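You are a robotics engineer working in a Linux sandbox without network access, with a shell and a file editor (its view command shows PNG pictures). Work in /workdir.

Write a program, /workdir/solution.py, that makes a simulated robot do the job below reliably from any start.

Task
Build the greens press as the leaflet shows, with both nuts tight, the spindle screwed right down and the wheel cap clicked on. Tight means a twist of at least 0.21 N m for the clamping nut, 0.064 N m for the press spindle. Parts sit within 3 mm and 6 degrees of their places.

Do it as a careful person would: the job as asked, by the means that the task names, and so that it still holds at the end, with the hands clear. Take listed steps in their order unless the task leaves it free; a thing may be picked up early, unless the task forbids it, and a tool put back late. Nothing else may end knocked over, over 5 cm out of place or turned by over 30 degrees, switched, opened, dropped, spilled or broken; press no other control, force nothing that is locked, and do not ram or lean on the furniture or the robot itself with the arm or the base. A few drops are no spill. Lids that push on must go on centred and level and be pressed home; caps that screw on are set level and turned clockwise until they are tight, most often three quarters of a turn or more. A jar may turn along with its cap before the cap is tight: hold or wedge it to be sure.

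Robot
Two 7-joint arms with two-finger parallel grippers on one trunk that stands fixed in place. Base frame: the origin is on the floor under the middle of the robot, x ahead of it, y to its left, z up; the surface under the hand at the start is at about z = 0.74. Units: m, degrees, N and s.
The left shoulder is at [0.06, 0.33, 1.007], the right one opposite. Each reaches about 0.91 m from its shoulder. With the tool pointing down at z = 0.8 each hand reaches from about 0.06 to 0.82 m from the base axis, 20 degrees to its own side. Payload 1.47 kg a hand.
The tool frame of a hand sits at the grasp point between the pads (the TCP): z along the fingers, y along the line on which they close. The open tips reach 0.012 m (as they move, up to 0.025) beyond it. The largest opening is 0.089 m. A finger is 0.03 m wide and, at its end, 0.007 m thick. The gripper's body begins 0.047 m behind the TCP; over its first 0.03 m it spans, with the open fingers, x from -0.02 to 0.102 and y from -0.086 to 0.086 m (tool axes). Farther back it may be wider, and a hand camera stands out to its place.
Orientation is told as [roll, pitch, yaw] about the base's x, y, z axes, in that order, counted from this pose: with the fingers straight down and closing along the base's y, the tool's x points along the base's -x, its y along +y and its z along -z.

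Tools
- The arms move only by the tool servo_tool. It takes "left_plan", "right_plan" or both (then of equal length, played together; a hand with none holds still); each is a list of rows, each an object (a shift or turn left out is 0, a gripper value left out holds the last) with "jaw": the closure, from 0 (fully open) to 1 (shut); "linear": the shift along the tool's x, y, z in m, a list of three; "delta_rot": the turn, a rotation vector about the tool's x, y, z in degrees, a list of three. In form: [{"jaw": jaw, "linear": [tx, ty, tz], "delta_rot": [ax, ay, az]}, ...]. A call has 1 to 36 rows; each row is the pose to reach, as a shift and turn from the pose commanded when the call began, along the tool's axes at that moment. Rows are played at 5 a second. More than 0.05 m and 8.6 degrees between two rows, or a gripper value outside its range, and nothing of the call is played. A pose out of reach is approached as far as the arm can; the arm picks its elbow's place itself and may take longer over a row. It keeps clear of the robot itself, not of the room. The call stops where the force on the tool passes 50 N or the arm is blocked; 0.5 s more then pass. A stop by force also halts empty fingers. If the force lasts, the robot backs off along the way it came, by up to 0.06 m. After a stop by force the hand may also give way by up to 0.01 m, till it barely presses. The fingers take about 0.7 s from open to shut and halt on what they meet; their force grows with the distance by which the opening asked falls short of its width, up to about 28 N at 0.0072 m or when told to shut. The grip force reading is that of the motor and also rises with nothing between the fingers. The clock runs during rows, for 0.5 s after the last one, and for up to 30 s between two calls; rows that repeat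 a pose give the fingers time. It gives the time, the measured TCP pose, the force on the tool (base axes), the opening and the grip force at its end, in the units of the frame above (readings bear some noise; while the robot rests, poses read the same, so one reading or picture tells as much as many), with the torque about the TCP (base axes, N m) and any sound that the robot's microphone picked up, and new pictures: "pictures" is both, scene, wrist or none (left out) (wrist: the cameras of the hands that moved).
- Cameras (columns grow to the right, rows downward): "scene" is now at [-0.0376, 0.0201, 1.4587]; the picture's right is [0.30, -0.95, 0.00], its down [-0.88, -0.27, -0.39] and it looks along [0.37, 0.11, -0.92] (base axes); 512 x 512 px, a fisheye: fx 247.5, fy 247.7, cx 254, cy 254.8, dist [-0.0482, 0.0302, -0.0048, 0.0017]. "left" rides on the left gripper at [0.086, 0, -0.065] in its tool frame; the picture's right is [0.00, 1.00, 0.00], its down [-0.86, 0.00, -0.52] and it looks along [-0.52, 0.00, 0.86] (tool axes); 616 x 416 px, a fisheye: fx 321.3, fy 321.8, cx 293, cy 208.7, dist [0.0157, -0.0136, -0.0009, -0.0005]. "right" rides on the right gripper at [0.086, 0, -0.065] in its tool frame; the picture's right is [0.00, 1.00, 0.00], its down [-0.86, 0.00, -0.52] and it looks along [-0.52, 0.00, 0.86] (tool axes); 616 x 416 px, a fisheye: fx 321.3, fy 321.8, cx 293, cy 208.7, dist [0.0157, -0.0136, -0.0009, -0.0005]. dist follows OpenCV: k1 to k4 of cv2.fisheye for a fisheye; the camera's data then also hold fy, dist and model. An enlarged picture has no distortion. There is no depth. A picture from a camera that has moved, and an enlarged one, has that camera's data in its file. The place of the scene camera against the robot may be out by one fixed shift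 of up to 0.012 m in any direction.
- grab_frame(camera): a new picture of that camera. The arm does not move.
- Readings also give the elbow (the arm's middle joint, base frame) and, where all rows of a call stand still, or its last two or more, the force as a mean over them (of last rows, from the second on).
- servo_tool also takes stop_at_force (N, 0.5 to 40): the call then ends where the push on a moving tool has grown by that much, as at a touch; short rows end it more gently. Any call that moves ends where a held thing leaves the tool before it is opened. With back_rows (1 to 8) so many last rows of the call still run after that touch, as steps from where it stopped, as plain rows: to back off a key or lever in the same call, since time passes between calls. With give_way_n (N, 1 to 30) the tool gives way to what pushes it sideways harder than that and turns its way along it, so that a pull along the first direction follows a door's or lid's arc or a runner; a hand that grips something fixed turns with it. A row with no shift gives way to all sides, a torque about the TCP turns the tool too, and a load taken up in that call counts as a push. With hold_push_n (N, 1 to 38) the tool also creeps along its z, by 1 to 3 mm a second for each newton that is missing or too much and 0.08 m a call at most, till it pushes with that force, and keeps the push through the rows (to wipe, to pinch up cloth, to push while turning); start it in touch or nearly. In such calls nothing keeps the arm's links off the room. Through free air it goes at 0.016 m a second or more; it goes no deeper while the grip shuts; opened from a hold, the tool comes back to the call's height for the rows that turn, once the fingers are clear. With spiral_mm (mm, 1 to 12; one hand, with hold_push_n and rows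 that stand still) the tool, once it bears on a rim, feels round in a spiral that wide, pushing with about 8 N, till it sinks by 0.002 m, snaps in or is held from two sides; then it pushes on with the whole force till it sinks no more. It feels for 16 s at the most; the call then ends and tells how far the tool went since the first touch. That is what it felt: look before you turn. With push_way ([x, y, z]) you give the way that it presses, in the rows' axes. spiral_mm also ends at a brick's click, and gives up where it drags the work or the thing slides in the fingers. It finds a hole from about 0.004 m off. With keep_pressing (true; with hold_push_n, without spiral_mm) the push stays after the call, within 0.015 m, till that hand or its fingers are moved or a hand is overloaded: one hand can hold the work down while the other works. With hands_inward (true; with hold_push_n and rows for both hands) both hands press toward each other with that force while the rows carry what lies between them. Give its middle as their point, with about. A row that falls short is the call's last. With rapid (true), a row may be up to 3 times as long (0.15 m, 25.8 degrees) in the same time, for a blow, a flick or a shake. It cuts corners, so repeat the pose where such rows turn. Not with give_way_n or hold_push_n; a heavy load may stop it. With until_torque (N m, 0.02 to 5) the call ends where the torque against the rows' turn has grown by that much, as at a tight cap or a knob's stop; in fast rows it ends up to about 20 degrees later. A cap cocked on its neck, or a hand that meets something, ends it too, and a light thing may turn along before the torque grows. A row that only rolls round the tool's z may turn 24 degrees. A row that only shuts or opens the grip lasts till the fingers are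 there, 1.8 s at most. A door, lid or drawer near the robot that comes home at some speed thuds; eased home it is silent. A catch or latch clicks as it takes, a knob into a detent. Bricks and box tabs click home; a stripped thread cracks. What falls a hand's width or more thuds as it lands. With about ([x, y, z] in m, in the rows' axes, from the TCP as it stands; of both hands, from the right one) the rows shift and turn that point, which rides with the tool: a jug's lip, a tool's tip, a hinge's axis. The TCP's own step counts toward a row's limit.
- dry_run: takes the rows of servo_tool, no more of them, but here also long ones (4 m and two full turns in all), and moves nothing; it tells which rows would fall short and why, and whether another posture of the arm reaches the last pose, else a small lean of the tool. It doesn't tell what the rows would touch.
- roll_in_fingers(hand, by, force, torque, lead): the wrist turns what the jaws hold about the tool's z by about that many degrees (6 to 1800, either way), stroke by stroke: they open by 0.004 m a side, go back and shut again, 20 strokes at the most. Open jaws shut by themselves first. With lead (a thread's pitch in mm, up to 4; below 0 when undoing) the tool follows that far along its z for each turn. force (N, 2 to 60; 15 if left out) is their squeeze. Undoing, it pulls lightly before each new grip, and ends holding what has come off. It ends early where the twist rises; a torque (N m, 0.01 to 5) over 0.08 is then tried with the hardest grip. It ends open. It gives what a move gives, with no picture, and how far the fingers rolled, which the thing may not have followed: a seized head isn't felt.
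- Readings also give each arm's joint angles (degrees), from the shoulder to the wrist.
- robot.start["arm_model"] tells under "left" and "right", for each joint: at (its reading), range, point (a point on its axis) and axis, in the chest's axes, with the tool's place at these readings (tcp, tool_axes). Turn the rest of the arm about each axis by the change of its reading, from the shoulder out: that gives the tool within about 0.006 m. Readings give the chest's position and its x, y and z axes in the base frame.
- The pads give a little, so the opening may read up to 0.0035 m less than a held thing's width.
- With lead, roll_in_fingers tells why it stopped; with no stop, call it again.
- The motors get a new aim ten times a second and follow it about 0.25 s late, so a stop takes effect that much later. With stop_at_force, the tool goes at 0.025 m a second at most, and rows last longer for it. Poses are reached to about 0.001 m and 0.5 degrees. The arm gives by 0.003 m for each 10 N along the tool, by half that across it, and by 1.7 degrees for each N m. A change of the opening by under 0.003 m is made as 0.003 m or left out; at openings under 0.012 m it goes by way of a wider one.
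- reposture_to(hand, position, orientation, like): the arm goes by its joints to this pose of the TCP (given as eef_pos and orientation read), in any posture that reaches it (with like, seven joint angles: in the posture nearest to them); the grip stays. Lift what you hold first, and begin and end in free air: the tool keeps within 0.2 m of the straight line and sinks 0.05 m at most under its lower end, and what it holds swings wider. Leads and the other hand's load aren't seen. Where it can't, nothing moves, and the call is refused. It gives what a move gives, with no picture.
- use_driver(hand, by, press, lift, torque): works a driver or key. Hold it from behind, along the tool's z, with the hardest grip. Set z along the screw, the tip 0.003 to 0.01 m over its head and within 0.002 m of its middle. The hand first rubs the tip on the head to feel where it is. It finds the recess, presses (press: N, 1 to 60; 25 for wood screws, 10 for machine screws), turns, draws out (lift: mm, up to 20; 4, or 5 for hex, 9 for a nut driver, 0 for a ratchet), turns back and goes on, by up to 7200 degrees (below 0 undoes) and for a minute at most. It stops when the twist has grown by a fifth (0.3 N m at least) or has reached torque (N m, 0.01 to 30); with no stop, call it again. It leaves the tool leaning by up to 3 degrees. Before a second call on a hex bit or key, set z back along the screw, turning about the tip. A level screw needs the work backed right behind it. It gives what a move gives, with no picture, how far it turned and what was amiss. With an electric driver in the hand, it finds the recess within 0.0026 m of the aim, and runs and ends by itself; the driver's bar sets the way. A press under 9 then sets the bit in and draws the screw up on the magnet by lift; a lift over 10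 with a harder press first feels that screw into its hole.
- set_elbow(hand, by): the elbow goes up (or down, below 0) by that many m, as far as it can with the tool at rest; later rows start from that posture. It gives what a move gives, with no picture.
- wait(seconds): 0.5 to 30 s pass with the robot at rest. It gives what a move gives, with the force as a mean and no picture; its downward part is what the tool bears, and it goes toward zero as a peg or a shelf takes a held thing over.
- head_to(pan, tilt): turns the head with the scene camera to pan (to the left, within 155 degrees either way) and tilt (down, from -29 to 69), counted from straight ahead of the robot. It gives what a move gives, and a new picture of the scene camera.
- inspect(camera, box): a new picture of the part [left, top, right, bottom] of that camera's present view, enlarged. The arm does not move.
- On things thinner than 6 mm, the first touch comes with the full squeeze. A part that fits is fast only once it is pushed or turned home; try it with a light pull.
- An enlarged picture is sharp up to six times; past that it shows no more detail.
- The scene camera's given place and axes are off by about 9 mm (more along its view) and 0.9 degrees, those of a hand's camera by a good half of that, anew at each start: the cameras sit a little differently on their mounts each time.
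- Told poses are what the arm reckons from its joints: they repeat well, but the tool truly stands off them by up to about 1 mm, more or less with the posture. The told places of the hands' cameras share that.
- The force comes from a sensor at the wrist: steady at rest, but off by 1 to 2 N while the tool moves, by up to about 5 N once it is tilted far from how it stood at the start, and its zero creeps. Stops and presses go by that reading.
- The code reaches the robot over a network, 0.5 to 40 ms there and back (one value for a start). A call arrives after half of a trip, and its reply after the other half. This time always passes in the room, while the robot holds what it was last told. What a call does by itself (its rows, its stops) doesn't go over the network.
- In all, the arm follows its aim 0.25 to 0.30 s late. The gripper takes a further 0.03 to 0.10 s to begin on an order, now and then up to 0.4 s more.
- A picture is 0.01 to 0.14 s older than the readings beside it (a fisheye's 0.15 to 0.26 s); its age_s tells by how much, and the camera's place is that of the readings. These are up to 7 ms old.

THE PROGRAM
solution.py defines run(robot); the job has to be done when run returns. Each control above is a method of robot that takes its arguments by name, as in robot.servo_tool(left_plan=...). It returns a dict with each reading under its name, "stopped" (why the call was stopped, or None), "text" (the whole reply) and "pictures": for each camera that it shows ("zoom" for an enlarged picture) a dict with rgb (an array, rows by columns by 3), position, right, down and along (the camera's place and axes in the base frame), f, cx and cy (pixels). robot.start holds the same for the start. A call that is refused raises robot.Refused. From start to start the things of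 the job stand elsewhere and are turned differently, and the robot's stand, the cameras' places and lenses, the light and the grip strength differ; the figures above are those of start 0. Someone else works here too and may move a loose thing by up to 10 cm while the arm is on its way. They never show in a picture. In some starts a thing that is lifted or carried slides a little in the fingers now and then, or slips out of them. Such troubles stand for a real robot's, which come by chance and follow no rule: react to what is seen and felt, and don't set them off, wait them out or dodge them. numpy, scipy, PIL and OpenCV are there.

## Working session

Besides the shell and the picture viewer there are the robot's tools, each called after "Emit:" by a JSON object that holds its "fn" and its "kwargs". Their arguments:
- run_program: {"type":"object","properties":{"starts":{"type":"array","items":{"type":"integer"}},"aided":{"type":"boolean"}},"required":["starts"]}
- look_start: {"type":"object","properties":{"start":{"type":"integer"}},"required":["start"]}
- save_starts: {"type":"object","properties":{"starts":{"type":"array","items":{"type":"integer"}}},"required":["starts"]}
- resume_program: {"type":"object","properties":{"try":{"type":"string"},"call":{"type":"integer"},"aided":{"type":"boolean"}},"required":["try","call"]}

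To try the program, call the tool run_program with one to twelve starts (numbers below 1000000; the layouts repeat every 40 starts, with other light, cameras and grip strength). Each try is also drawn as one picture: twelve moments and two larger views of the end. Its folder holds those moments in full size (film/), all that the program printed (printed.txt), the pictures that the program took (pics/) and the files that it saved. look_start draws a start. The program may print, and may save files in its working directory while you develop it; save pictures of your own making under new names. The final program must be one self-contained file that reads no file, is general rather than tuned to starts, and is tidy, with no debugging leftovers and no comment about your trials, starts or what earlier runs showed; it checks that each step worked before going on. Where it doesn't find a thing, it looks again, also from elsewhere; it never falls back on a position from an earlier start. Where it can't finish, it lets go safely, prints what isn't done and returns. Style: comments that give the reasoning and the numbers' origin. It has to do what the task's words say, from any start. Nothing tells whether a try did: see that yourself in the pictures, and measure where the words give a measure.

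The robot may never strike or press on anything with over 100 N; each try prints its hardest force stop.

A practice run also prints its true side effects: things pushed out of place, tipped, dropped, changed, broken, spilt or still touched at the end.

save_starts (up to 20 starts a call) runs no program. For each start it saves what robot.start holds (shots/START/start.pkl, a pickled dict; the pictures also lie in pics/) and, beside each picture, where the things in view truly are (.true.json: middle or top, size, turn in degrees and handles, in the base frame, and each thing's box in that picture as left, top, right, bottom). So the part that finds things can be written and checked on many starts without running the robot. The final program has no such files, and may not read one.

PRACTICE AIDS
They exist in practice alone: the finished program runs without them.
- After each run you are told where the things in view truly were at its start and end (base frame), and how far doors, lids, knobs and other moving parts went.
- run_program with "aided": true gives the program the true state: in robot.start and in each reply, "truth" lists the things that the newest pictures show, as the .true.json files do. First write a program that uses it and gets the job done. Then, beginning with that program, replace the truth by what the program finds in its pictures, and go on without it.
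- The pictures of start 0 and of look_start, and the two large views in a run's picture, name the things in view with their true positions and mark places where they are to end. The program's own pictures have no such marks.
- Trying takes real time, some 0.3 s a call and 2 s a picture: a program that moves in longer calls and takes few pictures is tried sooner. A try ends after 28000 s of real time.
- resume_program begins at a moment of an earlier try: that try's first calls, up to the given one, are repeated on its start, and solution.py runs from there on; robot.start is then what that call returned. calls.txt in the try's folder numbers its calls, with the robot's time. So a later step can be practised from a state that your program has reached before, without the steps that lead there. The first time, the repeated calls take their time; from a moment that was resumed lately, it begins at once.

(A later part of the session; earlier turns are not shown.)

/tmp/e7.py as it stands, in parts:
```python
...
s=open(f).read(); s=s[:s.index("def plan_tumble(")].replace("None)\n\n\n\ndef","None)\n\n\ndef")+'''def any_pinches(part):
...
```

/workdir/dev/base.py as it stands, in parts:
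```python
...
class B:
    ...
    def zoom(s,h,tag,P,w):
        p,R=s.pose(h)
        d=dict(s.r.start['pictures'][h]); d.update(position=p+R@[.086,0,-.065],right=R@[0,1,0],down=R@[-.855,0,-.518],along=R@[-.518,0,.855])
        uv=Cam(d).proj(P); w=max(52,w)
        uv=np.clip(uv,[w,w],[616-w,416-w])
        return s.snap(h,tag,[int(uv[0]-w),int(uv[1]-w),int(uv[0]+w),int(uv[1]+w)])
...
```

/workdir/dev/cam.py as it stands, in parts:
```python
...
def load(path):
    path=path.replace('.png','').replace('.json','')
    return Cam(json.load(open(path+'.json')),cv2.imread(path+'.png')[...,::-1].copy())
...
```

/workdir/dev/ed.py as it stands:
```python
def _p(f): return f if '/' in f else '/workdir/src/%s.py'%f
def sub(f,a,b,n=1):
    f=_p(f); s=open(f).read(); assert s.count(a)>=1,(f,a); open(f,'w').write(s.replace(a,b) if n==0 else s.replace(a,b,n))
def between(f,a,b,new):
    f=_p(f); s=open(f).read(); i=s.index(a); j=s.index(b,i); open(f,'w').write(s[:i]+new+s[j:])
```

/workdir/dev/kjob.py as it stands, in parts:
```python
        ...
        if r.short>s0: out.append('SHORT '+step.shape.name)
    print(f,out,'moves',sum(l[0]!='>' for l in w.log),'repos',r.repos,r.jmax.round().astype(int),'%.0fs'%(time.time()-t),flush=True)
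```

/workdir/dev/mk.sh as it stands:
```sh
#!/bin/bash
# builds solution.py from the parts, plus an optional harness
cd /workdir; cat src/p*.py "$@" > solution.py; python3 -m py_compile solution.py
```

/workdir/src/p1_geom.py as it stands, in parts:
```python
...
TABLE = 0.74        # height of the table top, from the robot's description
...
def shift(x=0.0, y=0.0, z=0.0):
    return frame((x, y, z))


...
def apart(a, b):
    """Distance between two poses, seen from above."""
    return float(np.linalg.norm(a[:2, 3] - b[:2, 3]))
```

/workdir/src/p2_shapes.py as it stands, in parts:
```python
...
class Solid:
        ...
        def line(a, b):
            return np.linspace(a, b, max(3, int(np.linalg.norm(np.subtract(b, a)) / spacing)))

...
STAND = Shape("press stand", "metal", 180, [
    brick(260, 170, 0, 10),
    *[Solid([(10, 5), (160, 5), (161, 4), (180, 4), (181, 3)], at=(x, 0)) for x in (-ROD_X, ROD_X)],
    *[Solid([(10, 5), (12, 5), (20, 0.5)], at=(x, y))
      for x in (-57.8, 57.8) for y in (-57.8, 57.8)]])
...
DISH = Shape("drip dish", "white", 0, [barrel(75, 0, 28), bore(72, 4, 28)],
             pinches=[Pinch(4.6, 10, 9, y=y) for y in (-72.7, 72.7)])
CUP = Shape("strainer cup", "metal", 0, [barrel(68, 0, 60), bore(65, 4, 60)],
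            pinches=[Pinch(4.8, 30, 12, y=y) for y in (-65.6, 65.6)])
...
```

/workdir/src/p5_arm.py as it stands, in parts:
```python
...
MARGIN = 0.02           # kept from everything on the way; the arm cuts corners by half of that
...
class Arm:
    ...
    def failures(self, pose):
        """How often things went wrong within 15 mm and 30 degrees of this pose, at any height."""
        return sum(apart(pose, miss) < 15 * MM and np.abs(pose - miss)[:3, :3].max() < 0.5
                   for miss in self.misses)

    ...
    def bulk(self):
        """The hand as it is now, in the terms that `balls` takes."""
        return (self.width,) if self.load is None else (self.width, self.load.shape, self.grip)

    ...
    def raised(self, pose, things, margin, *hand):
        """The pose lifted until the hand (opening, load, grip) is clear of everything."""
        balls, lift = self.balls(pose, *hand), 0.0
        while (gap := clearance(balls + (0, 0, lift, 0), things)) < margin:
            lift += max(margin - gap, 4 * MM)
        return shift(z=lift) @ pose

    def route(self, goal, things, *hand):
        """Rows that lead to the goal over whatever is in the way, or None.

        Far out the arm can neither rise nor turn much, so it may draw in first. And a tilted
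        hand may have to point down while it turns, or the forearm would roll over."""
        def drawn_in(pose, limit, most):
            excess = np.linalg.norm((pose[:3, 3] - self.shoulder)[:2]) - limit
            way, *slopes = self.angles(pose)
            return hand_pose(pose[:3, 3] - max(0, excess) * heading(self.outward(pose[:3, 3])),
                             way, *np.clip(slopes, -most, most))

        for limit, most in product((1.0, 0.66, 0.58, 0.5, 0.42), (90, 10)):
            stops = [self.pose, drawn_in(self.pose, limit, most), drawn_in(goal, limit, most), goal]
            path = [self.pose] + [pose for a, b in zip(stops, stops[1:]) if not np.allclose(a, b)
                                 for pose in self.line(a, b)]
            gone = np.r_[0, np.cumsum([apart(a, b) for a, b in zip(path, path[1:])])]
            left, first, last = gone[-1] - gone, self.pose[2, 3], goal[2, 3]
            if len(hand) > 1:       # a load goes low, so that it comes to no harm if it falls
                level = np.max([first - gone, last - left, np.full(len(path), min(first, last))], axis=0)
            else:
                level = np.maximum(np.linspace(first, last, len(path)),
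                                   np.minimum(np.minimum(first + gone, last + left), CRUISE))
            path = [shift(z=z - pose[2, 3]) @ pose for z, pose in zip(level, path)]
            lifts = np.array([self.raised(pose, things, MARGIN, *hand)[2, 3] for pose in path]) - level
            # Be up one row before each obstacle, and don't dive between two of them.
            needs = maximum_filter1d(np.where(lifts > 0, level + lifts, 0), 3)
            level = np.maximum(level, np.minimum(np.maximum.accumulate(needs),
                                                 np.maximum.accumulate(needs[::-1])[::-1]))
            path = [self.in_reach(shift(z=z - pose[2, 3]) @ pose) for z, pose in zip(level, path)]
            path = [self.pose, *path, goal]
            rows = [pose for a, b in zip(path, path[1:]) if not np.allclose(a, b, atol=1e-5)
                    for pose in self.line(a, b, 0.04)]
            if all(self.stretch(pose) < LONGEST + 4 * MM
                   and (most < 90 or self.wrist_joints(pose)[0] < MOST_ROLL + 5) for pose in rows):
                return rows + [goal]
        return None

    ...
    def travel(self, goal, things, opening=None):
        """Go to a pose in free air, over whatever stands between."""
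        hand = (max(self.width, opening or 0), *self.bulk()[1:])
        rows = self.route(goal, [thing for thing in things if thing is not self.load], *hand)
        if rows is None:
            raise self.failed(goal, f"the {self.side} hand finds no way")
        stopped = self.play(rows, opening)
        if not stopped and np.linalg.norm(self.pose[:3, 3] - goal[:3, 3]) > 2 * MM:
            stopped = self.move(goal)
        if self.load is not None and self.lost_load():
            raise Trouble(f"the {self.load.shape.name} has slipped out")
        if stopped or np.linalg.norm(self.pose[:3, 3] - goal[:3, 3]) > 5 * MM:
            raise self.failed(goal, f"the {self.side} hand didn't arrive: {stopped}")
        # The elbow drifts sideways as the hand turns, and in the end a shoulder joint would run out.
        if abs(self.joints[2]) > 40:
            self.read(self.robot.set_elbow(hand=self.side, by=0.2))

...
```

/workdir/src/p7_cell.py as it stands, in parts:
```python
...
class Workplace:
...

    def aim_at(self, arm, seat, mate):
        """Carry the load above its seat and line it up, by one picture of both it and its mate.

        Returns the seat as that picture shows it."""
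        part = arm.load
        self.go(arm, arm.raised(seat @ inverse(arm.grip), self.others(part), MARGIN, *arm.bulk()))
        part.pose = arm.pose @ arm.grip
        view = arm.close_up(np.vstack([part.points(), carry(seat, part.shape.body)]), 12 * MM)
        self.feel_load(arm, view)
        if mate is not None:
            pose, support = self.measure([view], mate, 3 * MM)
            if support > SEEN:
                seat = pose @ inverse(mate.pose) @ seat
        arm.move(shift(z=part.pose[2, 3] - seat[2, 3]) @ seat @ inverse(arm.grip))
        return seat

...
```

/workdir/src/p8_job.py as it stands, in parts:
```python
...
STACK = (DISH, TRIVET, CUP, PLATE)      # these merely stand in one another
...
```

View /tmp/v.png

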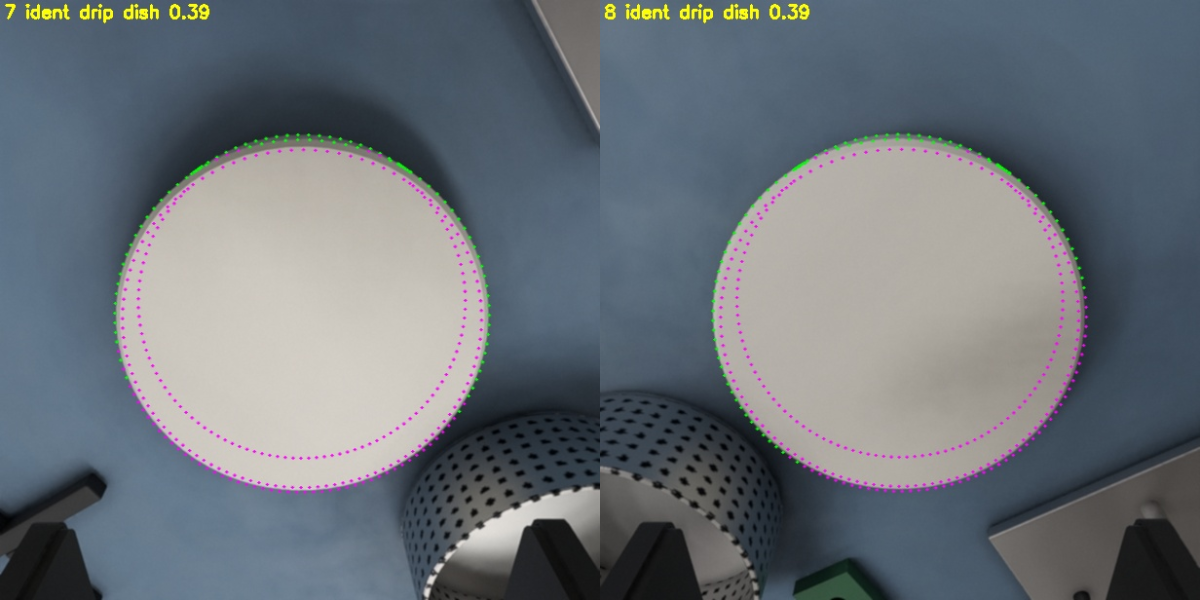

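```bash
cd /workdir; python3 - <<'E'
import sys; sys.path.insert(0,'dev')
from ed import *
sub('p5_arm','''    def route(self, goal, things, *hand):
        """Rows that lead to the goal over''','''    def route(self, start, goal, things, *hand):
        """Rows that lead to the goal over''')
sub('p5_arm','''            stops = [self.pose, drawn_in(self.pose, limit, most), drawn_in(goal, limit, most), goal]
            path = [self.pose] + [pose for a, b in zip(stops, stops[1:]) if not np.allclose(a, b)
                                 for pose in self.line(a, b)]''','''            stops = [start, drawn_in(start, limit, most), drawn_in(goal, limit, most), goal]
            path = [start] + [pose for a, b in zip(stops, stops[1:]) if not np.allclose(a, b)
                              for pose in self.line(a, b)]''')
sub('p5_arm','gone[-1] - gone, self.pose[2, 3], goal[2, 3]','gone[-1] - gone, start[2, 3], goal[2, 3]')
sub('p5_arm','path = [self.pose, *path, goal]','path = [start, *path, goal]')
sub('p5_arm','rows = self.route(goal, [thing','rows = self.route(self.pose, goal, [thing')
between('p7_cell','    def detour(','    def aim_at(','''    def detour(self, arm, goal):
        """The stops by which a load goes to a goal above the stand, so that a fall would do least harm.

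        From high up a bowl may land upside down, and what falls into the cup is hard to get out.
        So a lane in front of the stand may be better than the straight way."""
        shape, others = arm.load.shape, self.others(arm.load)
        stand = next(thing.pose for thing in others if thing.shape is STAND)
        cups = [thing.pose for thing in others if thing.shape is CUP and shape.radius < 0.03]
        ahead = stand[:3, 1] * np.sign(stand[0, 1])

        def in_lane(pose, width):
            back = np.dot((pose @ arm.grip - stand)[:3, 3], ahead) + width
            low = shift(*-back * ahead + (0, 0, min(0, arm.pose[2, 3] - pose[2, 3]))) @ pose
            return arm.raised(low, others, MARGIN, *arm.bulk())

        def harm(stops):
            rows = []
            for start, end in zip([arm.pose, *stops], [*stops, goal]):
                leg = arm.route(start, end, others, *arm.bulk())
                if leg is None or (stops and (arm.failures(end) or np.isinf(max(map(arm.strain, leg))))):
                    return np.inf
                rows += [pose @ arm.grip for pose in leg]
            return 0.01 * len(stops) + sum(np.linalg.norm((a - b)[:3, 3]) * (
                0.1 + (shape in (DISH, CUP) and b[2, 3] > TABLE + 0.1)
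                + any(apart(b, cup) < 0.08 for cup in cups)) for a, b in zip(rows, rows[1:]))

        if not cups and shape not in (DISH, CUP):
            return []
        lanes = [[in_lane(arm.pose, width), in_lane(goal, width)] for width in (0.11, 0.15)]
        return min([[], *(lane[first:] for lane in lanes for first in (1, 0))], key=harm)

''')
E
cat > /tmp/patch.py <<'E'
_dt=Workplace.detour
def dt(self,arm,goal):
    t=time.time(); r=_dt(self,arm,goal); o=self.others(arm.load)
    def top(stops):
        rows=[p@arm.grip for a,b in zip([arm.pose,*stops],[*stops,goal]) for p in arm.route(a,b,o,*arm.bulk()) or []]
        return '%d/%d'%(1e3*(max(p[2,3] for p in rows)-TABLE),sum(1e3*np.linalg.norm((a-b)[:3,3])*(b[2,3]>TABLE+.1) for a,b in zip(rows,rows[1:])))
    n=arm.load.shape.name.split()[1]
    if arm.load.shape in (DISH,CUP): NOTE.append('%s aim%d %s->%s(%d) %.0fs'%(n,1e3*((goal@arm.grip)[2,3]-TABLE),top([]),top(r),len(r),time.time()-t))
    elif r: NOTE.append('%s(%d)'%(n,len(r)))
    return r
Workplace.detour=dt; NOTE=[]
E
sed -e '/^folders=/i exec(open("/tmp/patch.py").read())' -e "s/flush=True)/NOTE,flush=True); NOTE.clear()/" dev/kjob.py > /tmp/kjob2.py; (timeout 400 python3 /tmp/kjob2.py 0 > /tmp/k0.txt 2>&1 & timeout 400 python3 /tmp/kjob2.py 1 > /tmp/k1.txt 2>&1; wait); cat /tmp/k0.txt /tmp/k1.txt | tr -d "'" | cut -c10-250
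```

```text
320 [] moves 19 repos 0 [ 67  69  51 156  61 111 137] 13s [dish aim41 204/431->135/348(2) 1s, cup aim77 220/403->101/79(1) 1s, sleeve(1), spacer(1), washer(1), nut(1)]
322 [] moves 21 repos 0 [ 79  64  76 151  97  85 105] 33s [dish aim42 204/442->121/252(2) 1s, cup aim77 220/396->87/0(1) 1s, sleeve(1), spacer(1), washer(1), nut(1)]
324 [] moves 19 repos 0 [ 75  62  57 152  89  86 103] 11s [dish aim41 204/428->121/249(2) 1s, cup aim77 220/399->101/68(2) 1s, sleeve(1), spacer(1), washer(1), nut(1)]
326 [] moves 21 repos 1 [102  63 105 146  44  89  99] 10s [dish aim120 204/370->204/370(0) 1s, cup aim77 220/402->77/0(1) 1s, sleeve(2), spacer(1), washer(1), nut(1)]
328 [] moves 19 repos 0 [ 67  56  56 153  97  90 101] 10s [dish aim42 204/410->119/255(2) 1s, cup aim77 220/390->101/53(2) 1s, sleeve(1), washer(1), nut(2)]
330 [] moves 23 repos 0 [ 68  69  60 136  93  89  97] 13s [dish aim119 204/441->119/31(2) 0s, cup aim77 220/414->77/0(1) 1s, sleeve(1), spacer(1), washer(1), nut(1)]
332 [] moves 19 repos 0 [ 63  73  43 144  83  89 106] 11s [dish aim119 204/419->119/183(2) 1s, cup aim77 220/402->77/0(1) 1s, sleeve(2), spacer(1), washer(1), nut(1)]
334 [] moves 22 repos 0 [ 89  62  61 150  99  86 100] 34s [dish aim41 204/398->121/258(2) 1s, cup aim77 219/361->87/0(1) 0s, sleeve(1), washer(1), nut(1)]
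336 [] moves 20 repos 0 [ 47  53  44 156  74  82 135] 13s [dish aim43 204/422->121/247(2) 1s, cup aim77 220/345->85/0(1) 1s, sleeve(1), spacer(1), washer(1), nut(1)]
258 [] moves 19 repos 0 [ 82  57  60 156  92  84  99] 10s [dish aim41 204/395->121/252(2) 1s, cup aim77 220/427->85/0(1) 0s, sleeve(1), spacer(1), washer(1)]
300 [] moves 22 repos 0 [110  77  67 152  97  92 130] 39s [dish aim41 204/413->121/253(2) 1s, cup aim77 220/408->101/71(1) 1s, sleeve(1), spacer(1), washer(1)]
302 [] moves 19 repos 0 [ 68  74  64 145  90  82  99] 12s [dish aim120 204/370->204/370(0) 1s, cup aim73 220/492->77/0(1) 1s, sleeve(1), spacer(1), washer(1), nut(1)]
304 [] moves 20 repos 1 [103  73 109 146  47  88 128] 12s [dish aim43 204/424->121/228(2) 1s, cup aim77 220/381->99/0(2) 1s, sleeve(2), spacer(1), washer(1), nut(1)]
306 [] moves 19 repos 0 [110  56  80 156  93  84 126] 12s [dish aim43 204/426->120/227(2) 1s, cup aim77 220/381->85/0(1) 1s, spacer(1), washer(1), nut(1)]
308 [] moves 20 repos 1 [101  63 103 154  58 104 136] 15s [dish aim42 204/409->121/249(2) 1s, cup aim73 220/407->87/0(1) 1s, sleeve(1), spacer(1), washer(1)]
310 [] moves 22 repos 1 [106  63 116 149  84  85  95] 37s [dish aim119 204/412->121/159(2) 1s, cup aim73 220/405->77/0(1) 1s, sleeve(2), spacer(1), washer(1), nut(1)]
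352 [AttributeError("\Sim\ object has no attribute \grab_frame\")] moves 0 repos 0 [ 32  22  32 124  10  80  93] 0s []
321 [] moves 20 repos 0 [ 48  65  47 146  94  84 104] 10s [dish aim41 204/401->119/245(2) 1s, cup aim77 220/412->99/0(2) 1s, sleeve(1), spacer(1), washer(2), nut(1)]
323 ["square bush: the right hand didnt arrive: the arm fell short"] moves 10 repos 0 [ 62 104  41 154  50 141  84] 6s [dish aim41 204/428->121/249(2) 1s, cup aim77 220/418->98/0(1) 1s, spacer(1)]
325 [] moves 20 repos 0 [ 69  74  51 154  91  89 130] 32s [dish aim42 204/451->121/278(2) 1s, cup aim77 220/313->85/0(1) 1s, sleeve(1), spacer(1), washer(1), nut(1)]
327 [] moves 23 repos 0 [107  76  78 138  61  88 136] 12s [dish aim119 204/378->121/142(2) 0s, cup aim77 220/408->77/0(1) 0s, sleeve(1), spacer(1), washer(1), nut(1)]
329 [] moves 20 repos 1 [105  70 109 155  54 115 107] 11s [dish aim41 204/414->121/235(2) 1s, cup aim77 217/349->85/0(1) 1s, sleeve(2), spacer(1), washer(1), nut(1)]
331 [] moves 20 repos 0 [ 72  67  64 151 105  85 103] 11s [dish aim119 204/346->204/346(0) 0s, cup aim77 218/359->87/0(1) 0s, sleeve(1), spacer(1), washer(2), nut(1)]
333 [] moves 20 repos 0 [ 68  61  61 155  97  84 121] 12s [dish aim41 204/448->121/235(2) 1s, cup aim77 220/370->87/0(1) 0s, sleeve(1), spacer(1), washer(1), nut(1)]
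335 [] moves 22 repos 0 [ 62  73  51 142  90  86 103] 12s [dish aim120 204/400->135/185(2) 0s, cup aim77 220/433->77/0(1) 0s, sleeve(1), spacer(1), washer(1), nut(1)]
337 [] moves 20 repos 1 [100  71  97 153  83  93 125] 11s [dish aim120 204/412->121/183(2) 1s, cup aim77 218/341->85/0(1) 1s, sleeve(1), spacer(1), washer(1), nut(1)]
259 [AttributeError("\Sim\ object has no attribute \grab_frame\")] moves 7 repos 0 [ 45  46  32 156  59  86  80] 5s [dish aim41 204/420->120/249(2) 1s, cup aim117 220/404->130/135(1) 1s, sleeve(1)]
301 [] moves 20 repos 1 [109  64  93 154  68  95 138] 12s [dish aim43 204/396->121/236(2) 1s, cup aim77 220/400->101/66(1) 1s, spacer(1), washer(1), nut(1)]
303 [] moves 21 repos 0 [ 68  74  53 152  62  87 118] 10s [dish aim120 204/426->135/209(2) 1s, cup aim77 220/425->77/0(1) 0s, sleeve(2), spacer(1), washer(1)]
305 [] moves 20 repos 0 [ 60  65  70 156  53 105 100] 11s [dish aim43 204/397->121/234(2) 1s, cup aim77 220/405->101/65(1) 1s, sleeve(1), spacer(1), washer(1), nut(1), cap(1)]
307 [] moves 19 repos 0 [ 66  56  59 154  60  84 101] 10s [dish aim42 204/420->121/233(2) 1s, cup aim77 220/319->85/0(1) 1s, sleeve(1), spacer(1), washer(1), nut(1)]
309 [] moves 22 repos 0 [ 89  65  60 153  99  87  98] 40s [dish aim119 204/412->119/35(2) 1s, cup aim77 220/407->77/0(1) 0s, sleeve(1), spacer(1), nut(1)]
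311 [] moves 20 repos 0 [ 59  72  48 148  94  89  90] 12s [dish aim119 204/424->121/171(2) 1s, cup aim77 220/490->77/0(1) 1s, sleeve(1), spacer(1), washer(1), nut(1)]
```

```bash
cd /workdir; python3 - <<'E'
import sys; sys.path.insert(0,'dev')
from ed import *
sub('p7_cell','''            return 0.01 * len(stops) + sum(np.linalg.norm((a - b)[:3, 3]) * (
                0.1 + (shape in (DISH, CUP) and b[2, 3] > TABLE + 0.1)
                + any(apart(b, cup) < 0.08 for cup in cups)) for a, b in zip(rows, rows[1:]))

        if not cups and shape not in (DISH, CUP):
''','''            return 0.01 * len(stops) + sum(np.linalg.norm((a - b)[:3, 3]) * danger(b)
                                           for a, b in zip(rows, rows[1:]))

        if not cups and shape not in STACK:
''')
sub('p7_cell','''        def harm(stops):''','''        def danger(pose):
            if shape in STACK:
                return 0.1 + ((pose[2, 3] - TABLE) / 0.15) ** 2
            return 0.1 + any(apart(pose, cup) < CUP.radius + 0.012 for cup in cups)

        def harm(stops):''')
E
sed -i "s/if arm.load.shape in (DISH,CUP): NOTE/if arm.load.shape in STACK: NOTE/; s/ %.0fs'%(n,/'%(n,/; s/,len(r),time.time()-t))/,len(r)))/; s/'%s aim%d %s->%s(%d)'%(n,1e3\*((goal@arm.grip)\[2,3\]-TABLE),top(\[\]),top(r)/'%s %s(%d)'%(n,top(r)/" /tmp/patch.py; (timeout 400 python3 /tmp/kjob2.py 0 > /tmp/k0.txt 2>&1 & timeout 400 python3 /tmp/kjob2.py 1 > /tmp/k1.txt 2>&1; wait); cat /tmp/k0.txt /tmp/k1.txt | tr -d "'" | cut -c10-165; grep -A22 'lifted out of the cup' runs/054_start352/log.txt | grep -v 'found\|STATE' | head -24 | cut -c1-170; grep -A8 "didn't get hold" runs/054_start352/log.txt | head -4 | cut -c1-170
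```

```text
320 [] moves 19 repos 0 [102  69  88 156  49 111 137] 18s [dish 135/348(2), trivet 127/289(1), cup 101/79(1), plate 125/175(2), sleeve(1), spacer(1), washer
322 [] moves 21 repos 0 [ 85  64  76 151  97  85 105] 41s [dish 121/252(2), trivet 83/0(1), cup 87/0(1), plate 125/175(2), sleeve(1), spacer(1), washer(1), 
324 [] moves 19 repos 0 [ 78  63  57 152  89  86 105] 16s [dish 121/249(2), trivet 127/289(1), cup 101/88(1), plate 125/175(2), sleeve(1), spacer(1), washer
326 [] moves 21 repos 1 [102  64 105 146  56  89  98] 13s [dish 137/556(2), trivet 83/0(1), cup 77/0(1), plate 125/175(2), sleeve(2), spacer(1), washer(1), 
328 [] moves 19 repos 0 [ 90  57  83 153  97  90 100] 13s [dish 119/255(2), trivet 127/281(1), cup 101/126(1), plate 125/176(2), sleeve(1), washer(1), nut(2
330 [] moves 23 repos 0 [ 68  69  60 138  93  90  99] 15s [dish 119/31(2), trivet 83/0(1), cup 77/0(1), plate 125/175(2), sleeve(1), spacer(1), washer(1), n
332 [] moves 19 repos 0 [ 68  73  48 143  83  89 106] 13s [dish 119/183(2), trivet 83/0(2), cup 77/0(1), plate 125/175(2), sleeve(2), spacer(1), washer(1), 
334 [] moves 22 repos 0 [ 89  62  72 150  99  86 100] 42s [dish 121/258(2), trivet 127/321(1), cup 87/0(1), plate 125/175(2), sleeve(1), washer(1), nut(1)]
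336 [] moves 20 repos 0 [ 66  53  58 156  74  82 135] 15s [dish 121/247(2), trivet 127/314(1), cup 85/0(1), plate 125/176(2), sleeve(1), spacer(1), washer(1
258 [] moves 19 repos 0 [ 86  57  73 156  92  84 100] 13s [dish 121/252(2), trivet 127/289(1), cup 85/0(1), plate 125/277(2), sleeve(1), spacer(1), washer(1
300 [] moves 22 repos 0 [110  77  67 152  97  85 130] 38s [dish 121/253(2), trivet 127/280(1), cup 101/71(1), plate 125/176(2), sleeve(1), spacer(1), washer
302 [] moves 19 repos 0 [ 70  74  51 145  90  82  92] 11s [dish 134/530(2), trivet 127/284(1), cup 77/0(1), plate 125/175(2), sleeve(1), spacer(1), washer(1
304 [] moves 20 repos 1 [103  73 109 146  50  88 128] 12s [dish 121/228(2), trivet 127/281(1), cup 101/99(1), plate 125/176(2), sleeve(2), spacer(1), washer
306 [] moves 19 repos 0 [ 86  56  86 156  93  84 126] 12s [dish 120/227(2), trivet 127/281(1), cup 85/0(1), plate 125/176(2), spacer(1), washer(1), nut(1)]
308 [] moves 20 repos 1 [101  63 103 154  58 104 136] 14s [dish 121/249(2), trivet 127/285(1), cup 87/0(1), plate 125/175(2), sleeve(1), spacer(1), washer(1
310 [] moves 22 repos 1 [106  64 116 150  89  85  99] 36s [dish 121/159(2), trivet 83/0(1), cup 77/0(1), plate 125/176(2), sleeve(2), spacer(1), washer(1), 
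352 [AttributeError("\Sim\ object has no attribute \grab_frame\")] moves 0 repos 0 [ 32  22  32 124  10  80  93] 0s []
321 [] moves 20 repos 0 [ 60  65  59 146  94  84 104] 13s [dish 119/245(2), trivet 83/0(2), cup 101/68(1), plate 125/176(2), sleeve(1), spacer(1), washer(2)
323 ["square bush: the right hand didnt arrive: the arm fell short"] moves 10 repos 0 [ 73 104  55 154  56 141  84] 8s [dish 121/249(2), trivet 127/289(2), 
325 [] moves 20 repos 0 [ 73  75  56 154  91  83 131] 38s [dish 121/278(2), trivet 127/309(1), cup 85/0(1), plate 125/175(2), sleeve(1), spacer(1), washer(1
327 [] moves 23 repos 0 [107  76  78 141  61  89 136] 16s [dish 121/142(2), trivet 83/0(1), cup 77/0(1), plate 125/199(2), sleeve(1), spacer(1), washer(1), 
329 [] moves 20 repos 1 [105  73 109 155  61 113 108] 14s [dish 121/235(2), trivet 127/278(1), cup 85/0(1), plate 125/175(2), sleeve(2), spacer(1), washer(1
331 [] moves 20 repos 0 [ 97  67  88 151 105  85 103] 14s [dish 120/427(2), trivet 127/154(1), cup 87/0(1), plate 125/175(2), sleeve(1), spacer(1), washer(2
333 [] moves 20 repos 0 [ 72  61  70 155  97  84 121] 15s [dish 121/235(2), trivet 83/0(1), cup 87/0(1), plate 125/176(2), sleeve(1), spacer(1), washer(1), 
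335 [] moves 22 repos 0 [ 65  73  51 143  90  85 103] 15s [dish 135/185(2), trivet 83/0(2), cup 77/0(1), plate 125/199(2), sleeve(1), spacer(1), washer(1), 
337 [] moves 20 repos 1 [100  74  97 153  78  93 125] 15s [dish 121/183(2), trivet 127/281(1), cup 85/0(1), plate 125/176(2), sleeve(1), spacer(1), washer(1
259 [AttributeError("\Sim\ object has no attribute \grab_frame\")] moves 7 repos 0 [ 56  46  36 156  61  86  80] 6s [dish 120/249(2), trivet 127/255(1), cup
301 [] moves 20 repos 1 [109  64  93 154  68  95 138] 15s [dish 121/236(2), trivet 127/314(1), cup 101/66(1), plate 125/175(2), spacer(1), washer(1), nut(1)
303 [] moves 21 repos 0 [ 68  74  54 152  62  87 118] 12s [dish 135/209(2), trivet 83/0(1), cup 77/0(1), plate 125/175(2), sleeve(2), spacer(1), washer(1)]
305 [] moves 20 repos 1 [153  65 163 156  64 105 100] 13s [dish 121/234(2), trivet 127/282(1), cup 101/65(1), plate 125/175(2), sleeve(1), spacer(1), washer
307 [] moves 19 repos 0 [ 66  56  59 154  64  84 101] 11s [dish 121/233(2), trivet 127/269(1), cup 85/0(1), plate 125/176(2), sleeve(1), spacer(1), washer(1
309 [] moves 22 repos 0 [ 89  65  60 153  99  87  98] 38s [dish 119/35(2), trivet 83/0(1), cup 77/0(1), plate 125/175(2), sleeve(1), spacer(1), nut(1)]
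311 [] moves 20 repos 0 [ 59  73  48 147  94  89  91] 12s [dish 121/171(2), trivet 83/0(1), cup 77/0(1), plate 125/199(2), sleeve(1), spacer(1), washer(1), 
TROUBLE the long sleeve had to be lifted out of the cup
Mishap: the long sleeve had to be lifted out of the cup.
  o13 check_stack cup [-0.1 0.2 0.0|0.0 0.0 0.0] 0.70
  o15 check_stack trivet [0.0 0.0 0.0|0.0 0.0 0.0] 0.00
  o17 check_stack dish [-0.2 -1.0 0.0|0.0 0.0 0.0] 0.77
=== step 3 press plate t1623 call 197
  HUNT long sleeve 29s round 4 0.92(0.537 -0.017 z16 lean89 b7) 0.80(0.503 0.337 z65 lean1 b87) 0.50(0.518 0.283 z48 lean90 b-9) 0.47(0.483 0.276 z44 lean91 b29) 0.44(0.5
  o19 IDENT sleeve at [ 0.537 -0.017  0.744] -> 0.92 (0.535 -0.018 z16 lean90 b-172)  5s
  o21 IDENT sleeve at [0.503 0.337 0.75 ] -> 0.93 (0.501 0.335 z65 lean0 b0)  5s
TROUBLE the fingers didn't get hold of the long sleeve
Mishap: the fingers didn't get hold of the long sleeve.
  o24 check_stack cup [-0.2 0.3 0.0|0.0 0.0 0.0] 0.72
  o26 check_stack trivet [0.0 0.0 0.0|0.0 0.0 0.0] 0.00
```

```bash
cd /workdir; python3 - <<'E'
import sys; sys.path.insert(0,'dev')
from ed import *
sub('p7_cell','''        shape, others = arm.load.shape, self.others(arm.load)
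        stand = next(thing.pose for thing in others if thing.shape is STAND)
        cups = [thing.pose for thing in others if thing.shape is CUP and shape.radius < 0.03]
''','''        shape, others = arm.load.shape, self.others(arm.load)
        stand, cup = (next((thing.pose for thing in others if thing.shape is kind), None)
                      for kind in (STAND, CUP))
        bowl, fits_in_cup = shape in (DISH, CUP), shape.radius < 0.03
        if not bowl and not fits_in_cup:
            return []
''')
between('p7_cell','        def danger(pose):','        def harm(stops):','''        def danger(pose):       # for each metre of the way; a fall elsewhere counts a tenth
            return 0.1 + (((pose[2, 3] - TABLE) / 0.15) ** 2 if bowl else apart(pose, cup) < CUP.radius + 0.012)

''')
sub('p7_cell','''        if not cups and shape not in STACK:
            return []
''','''        # The lane is at least as far from the rods as a bowl needs to pass them.
''')
sub('p7_cell','''            return 0.1 + (((pose[2, 3] - TABLE) / 0.15) ** 2 if bowl else apart(pose, cup) < CUP.radius + 0.012)
''','''            height = pose[2, 3] - TABLE
            return 0.1 + ((height / 0.15) ** 2 if bowl else apart(pose, cup) < CUP.radius + 0.012)
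''')
E
sed -n '/def detour/,/def aim_at/p' src/p7_cell.py; awk 'length>110' src/*.py; python3 /tmp/kjob2.py 046_start305 048_start326 | tr -d "'" | cut -c10-250; dev/mk.sh; cp solution.py dev/final_c.py; python3 -m pyflakes solution.py
```

```text
    def detour(self, arm, goal):
        """The stops by which a load goes to a goal above the stand, so that a fall would do least harm.

        From high up a bowl may land upside down, and what falls into the cup is hard to get out.
        So a lane in front of the stand may be better than the straight way."""
        shape, others = arm.load.shape, self.others(arm.load)
        stand, cup = (next((thing.pose for thing in others if thing.shape is kind), None)
                      for kind in (STAND, CUP))
        bowl, fits_in_cup = shape in (DISH, CUP), shape.radius < 0.03
        if not bowl and not fits_in_cup:
            return []
        ahead = stand[:3, 1] * np.sign(stand[0, 1])

        def in_lane(pose, width):
            back = np.dot((pose @ arm.grip - stand)[:3, 3], ahead) + width
            low = shift(*-back * ahead + (0, 0, min(0, arm.pose[2, 3] - pose[2, 3]))) @ pose
            return arm.raised(low, others, MARGIN, *arm.bulk())

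        def danger(pose):       # for each metre of the way; a fall elsewhere counts a tenth
            height = pose[2, 3] - TABLE
            return 0.1 + ((height / 0.15) ** 2 if bowl else apart(pose, cup) < CUP.radius + 0.012)

        def harm(stops):
            rows = []
            for start, end in zip([arm.pose, *stops], [*stops, goal]):
                leg = arm.route(start, end, others, *arm.bulk())
                if leg is None or (stops and (arm.failures(end) or np.isinf(max(map(arm.strain, leg))))):
                    return np.inf
                rows += [pose @ arm.grip for pose in leg]
            return 0.01 * len(stops) + sum(np.linalg.norm((a - b)[:3, 3]) * danger(b)
                                           for a, b in zip(rows, rows[1:]))

        # The lane is at least as far from the rods as a bowl needs to pass them.
        lanes = [[in_lane(arm.pose, width), in_lane(goal, width)] for width in (0.11, 0.15)]
        return min([[], *(lane[first:] for lane in lanes for first in (1, 0))], key=harm)

    def aim_at(self, arm, seat, mate):
305 [] moves 20 repos 0 [ 60  65  70 156  53 105 100] 12s [dish 121/234(2), trivet 203/349(0), cup 101/65(1), plate 220/429(0), sleeve(1), spacer(1), washer(1), nut(1), cap(1)]
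326 [] moves 21 repos 1 [102  64 105 146  44  89  96] 11s [dish 137/556(2), trivet 204/358(0), cup 77/0(1), plate 220/432(0), sleeve(2), spacer(1), washer(1), nut(1)]
python3.13: No module named pyflakes
```

Emit:
{"fn": "run_program", "kwargs": {"starts": [374,360,361,362]}}

```text
start 374: the program ran to its end; ended at 1587 s after 674 calls; force stops 0; side effects: none; picture: runs/056_start374/film.png
truly, at the start (base frame, m): press stand middle [0.645, 0.14, 0.83], turned -92.0 degrees; drip dish middle [0.64, 0.373, 0.754], turned -95.0 degrees; cross trivet middle [0.609, 0.608, 0.746], turned 80.0 degrees; strainer cup middle [0.422, 0.388, 0.77], turned -88.0 degrees; press plate middle [0.655, -0.11, 0.777], turned -154.0 degrees; long sleeve middle [0.767, 0.53, 0.803], turned -91.0 degrees; cross beam middle [0.388, 0.129, 0.746], turned -87.0 degrees; short spacer middle [0.368, -0.312, 0.748], turned -171.0 degrees; thick washer middle [0.488, -0.247, 0.744], turned 130.0 degrees; long sleeve middle [0.766, 0.474, 0.803], turned -91.0 degrees; cross beam middle [0.459, 0.17, 0.746], turned -92.0 degrees; short spacer middle [0.494, -0.312, 0.748], turned 50.0 degrees; thick washer middle [0.416, -0.253, 0.744], turned -145.0 degrees; square bush middle [0.835, -0.17, 0.753], turned 117.0 degrees; hand wheel middle [0.45, -0.085, 0.749], turned -98.0 degrees; clamping nut middle [0.513, -0.176, 0.748], turned -79.0 degrees
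truly, at the end (base frame, m): press stand middle [0.645, 0.14, 0.83], turned -92.0 degrees; drip dish middle [0.644, 0.139, 0.764], turned -171.0 degrees; strainer cup middle [0.644, 0.138, 0.796], turned -167.0 degrees; press plate middle [0.645, 0.14, 0.807], turned -140.0 degrees; long sleeve middle [0.642, 0.034, 0.805], turned -125.0 degrees; cross beam middle [0.644, 0.14, 0.894], turned -92.0 degrees; short spacer middle [0.642, 0.034, 0.88], turned -144.0 degrees; long sleeve middle [0.648, 0.244, 0.805], turned -108.0 degrees; cross beam middle [0.645, 0.14, 0.866], turned -92.0 degrees; thick washer middle [0.642, 0.035, 0.904], turned -116.0 degrees; square bush middle [0.646, 0.14, 0.875], turned -94.0 degrees; hand wheel middle [0.646, 0.14, 0.927], turned -109.0 degrees; clamping nut middle [0.648, 0.245, 0.917], turned -76.0 degrees; clamping nut middle [0.642, 0.035, 0.917], turned 100.0 degrees; press spindle middle [0.646, 0.14, 0.898], turned 71.0 degrees; wheel cap middle [0.646, 0.14, 0.944], turned 92.0 degrees
The press is built.

start 360: the program ran to its end; ended at 1609 s after 654 calls; force stops 0; side effects: none; picture: runs/056_start360/film.png
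truly, at the start (base frame, m): press stand middle [0.522, 0.128, 0.83], turned -89.0 degrees; drip dish middle [0.534, 0.387, 0.754], turned -93.0 degrees; cross trivet middle [0.377, 0.611, 0.746], turned -143.0 degrees; strainer cup middle [0.351, 0.409, 0.77], turned 3.0 degrees; press plate middle [0.535, -0.085, 0.777], turned -90.0 degrees; long sleeve middle [0.672, 0.543, 0.803], turned -100.0 degrees; cross beam middle [0.301, 0.194, 0.746], turned -87.0 degrees; short spacer middle [0.509, -0.303, 0.748], turned -29.0 degrees; thick washer middle [0.322, -0.235, 0.744], turned 175.0 degrees; long sleeve middle [0.662, 0.488, 0.803], turned -100.0 degrees; cross beam middle [0.385, 0.185, 0.746], turned -89.0 degrees; short spacer middle [0.403, -0.224, 0.748], turned -129.0 degrees; thick washer middle [0.344, -0.302, 0.744], turned 20.0 degrees; square bush middle [0.272, 0.026, 0.753], turned 69.0 degrees; hand wheel middle [0.394, -0.107, 0.749], turned 25.0 degrees; clamping nut middle [0.495, -0.234, 0.748], turned -36.0 degrees
truly, at the end (base frame, m): press stand middle [0.522, 0.128, 0.83], turned -89.0 degrees; drip dish middle [0.523, 0.128, 0.764], turned -167.0 degrees; strainer cup middle [0.521, 0.127, 0.796], turned -39.0 degrees; press plate middle [0.522, 0.129, 0.807], turned -73.0 degrees; long sleeve middle [0.525, 0.023, 0.805], turned -143.0 degrees; cross beam middle [0.522, 0.129, 0.894], turned -89.0 degrees; short spacer middle [0.525, 0.023, 0.88], turned -33.0 degrees; long sleeve middle [0.519, 0.233, 0.805], turned -158.0 degrees; cross beam middle [0.522, 0.128, 0.866], turned -89.0 degrees; thick washer middle [0.525, 0.023, 0.904], turned 50.0 degrees; square bush middle [0.522, 0.128, 0.875], turned 91.0 degrees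; hand wheel middle [0.522, 0.127, 0.927], turned 67.0 degrees; clamping nut middle [0.519, 0.233, 0.917], turned -35.0 degrees; clamping nut middle [0.524, 0.024, 0.917], turned 44.0 degrees; press spindle middle [0.523, 0.128, 0.898], turned -22.0 degrees; wheel cap middle [0.523, 0.128, 0.944], turned -9.0 degrees
Mishap: the press plate is gone from its place.
The press is built.

start 361: the program ran to its end; ended at 1527 s after 658 calls; force stops 0; side effects: none; picture: runs/056_start361/film.png
truly, at the start (base frame, m): press stand middle [0.653, 0.232, 0.83], turned -87.0 degrees; drip dish middle [0.696, 0.483, 0.754], turned -83.0 degrees; cross trivet middle [0.605, 0.669, 0.746], turned -49.0 degrees; strainer cup middle [0.498, 0.51, 0.77], turned -102.0 degrees; press plate middle [0.7, 0.014, 0.777], turned -88.0 degrees; long sleeve middle [0.79, 0.695, 0.803], turned -112.0 degrees; cross beam middle [0.44, 0.253, 0.746], turned -88.0 degrees; short spacer middle [0.499, -0.122, 0.748], turned -102.0 degrees; thick washer middle [0.697, -0.106, 0.744], turned 54.0 degrees; long sleeve middle [0.768, 0.643, 0.803], turned -112.0 degrees; cross beam middle [0.52, 0.24, 0.746], turned -90.0 degrees; short spacer middle [0.52, -0.066, 0.748], turned -85.0 degrees; thick washer middle [0.443, -0.066, 0.744], turned -174.0 degrees; square bush middle [0.82, -0.066, 0.753], turned 27.0 degrees; hand wheel middle [0.559, 0.029, 0.749], turned -85.0 degrees; clamping nut middle [0.571, -0.063, 0.748], turned -27.0 degrees
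truly, at the end (base frame, m): press stand middle [0.653, 0.232, 0.83], turned -87.0 degrees; drip dish middle [0.654, 0.232, 0.764], turned -156.0 degrees; strainer cup middle [0.653, 0.233, 0.796], turned 174.0 degrees; press plate middle [0.653, 0.233, 0.807], turned -70.0 degrees; long sleeve middle [0.659, 0.127, 0.805], turned -170.0 degrees; cross beam middle [0.654, 0.232, 0.894], turned -87.0 degrees; short spacer middle [0.659, 0.127, 0.88], turned -71.0 degrees; long sleeve middle [0.649, 0.337, 0.805], turned -125.0 degrees; cross beam middle [0.654, 0.233, 0.866], turned -87.0 degrees; thick washer middle [0.659, 0.127, 0.904], turned -141.0 degrees; square bush middle [0.654, 0.233, 0.875], turned 91.0 degrees; hand wheel middle [0.654, 0.233, 0.927], turned -68.0 degrees; clamping nut middle [0.648, 0.337, 0.917], turned -77.0 degrees; clamping nut middle [0.658, 0.127, 0.917], turned -67.0 degrees; press spindle middle [0.654, 0.233, 0.897], turned -67.0 degrees; wheel cap middle [0.654, 0.233, 0.944], turned 4.0 degrees
The press is built.

start 362: the program ran to its end; ended at 1587 s after 659 calls; force stops 0; side effects: none; picture: runs/056_start362/film.png
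truly, at the start (base frame, m): press stand middle [0.625, 0.146, 0.83], turned -91.0 degrees; drip dish middle [0.662, 0.408, 0.754], turned -89.0 degrees; cross trivet middle [0.552, 0.617, 0.746], turned -94.0 degrees; strainer cup middle [0.428, 0.391, 0.77], turned -80.0 degrees; press plate middle [0.673, -0.07, 0.777], turned 85.0 degrees; long sleeve middle [0.719, 0.591, 0.803], turned -61.0 degrees; cross beam middle [0.374, 0.152, 0.746], turned -91.0 degrees; short spacer middle [0.466, -0.233, 0.748], turned 82.0 degrees; thick washer middle [0.805, -0.097, 0.744], turned 50.0 degrees; long sleeve middle [0.747, 0.542, 0.803], turned -61.0 degrees; cross beam middle [0.454, 0.161, 0.746], turned 80.0 degrees; short spacer middle [0.337, -0.251, 0.748], turned 135.0 degrees; thick washer middle [0.384, -0.262, 0.744], turned 106.0 degrees; square bush middle [0.468, -0.297, 0.753], turned 166.0 degrees; hand wheel middle [0.423, -0.048, 0.749], turned -87.0 degrees; clamping nut middle [0.474, -0.182, 0.748], turned 88.0 degrees
truly, at the end (base frame, m): press stand middle [0.625, 0.146, 0.83], turned -91.0 degrees; drip dish middle [0.625, 0.145, 0.764], turned -149.0 degrees; strainer cup middle [0.625, 0.145, 0.796], turned -154.0 degrees; press plate middle [0.625, 0.146, 0.807], turned 99.0 degrees; long sleeve middle [0.623, 0.041, 0.805], turned -109.0 degrees; cross beam middle [0.625, 0.145, 0.894], turned -91.0 degrees; thick washer middle [0.627, 0.251, 0.904], turned 93.0 degrees; long sleeve middle [0.626, 0.251, 0.805], turned -77.0 degrees; cross beam middle [0.625, 0.146, 0.866], turned 89.0 degrees; short spacer middle [0.623, 0.041, 0.88], turned 164.0 degrees; thick washer middle [0.623, 0.041, 0.904], turned 134.0 degrees; square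 bush middle [0.625, 0.146, 0.875], turned -180.0 degrees; hand wheel middle [0.626, 0.146, 0.927], turned 5.0 degrees; clamping nut middle [0.626, 0.251, 0.917], turned 94.0 degrees; clamping nut middle [0.623, 0.041, 0.917], turned -128.0 degrees; press spindle middle [0.625, 0.146, 0.898], turned -85.0 degrees
The press is built.
```

```bash
cd /workdir; ls runs/056_start362/film | tail -3; python3 - <<'E'
import cv2,numpy as np,glob,os
ims=[]
for s in (374,360,361,362):
    f=max(glob.glob(f'runs/056_start{s}/pics/*zoom.png'),key=lambda f:int(os.path.basename(f).split('_')[0]))
    ims.append(cv2.resize(cv2.imread(f),(250,250),interpolation=cv2.INTER_AREA))
e=cv2.imread('runs/056_start362/film.png')[600:,:]; e=cv2.resize(e,(1000,int(e.shape[0]*1000/e.shape[1])))
cv2.imwrite('/tmp/v.png',np.vstack([np.hstack(ims),e]))
E
```

```text
09_1198s.png
10_1417s.png
11_1587s.png
```

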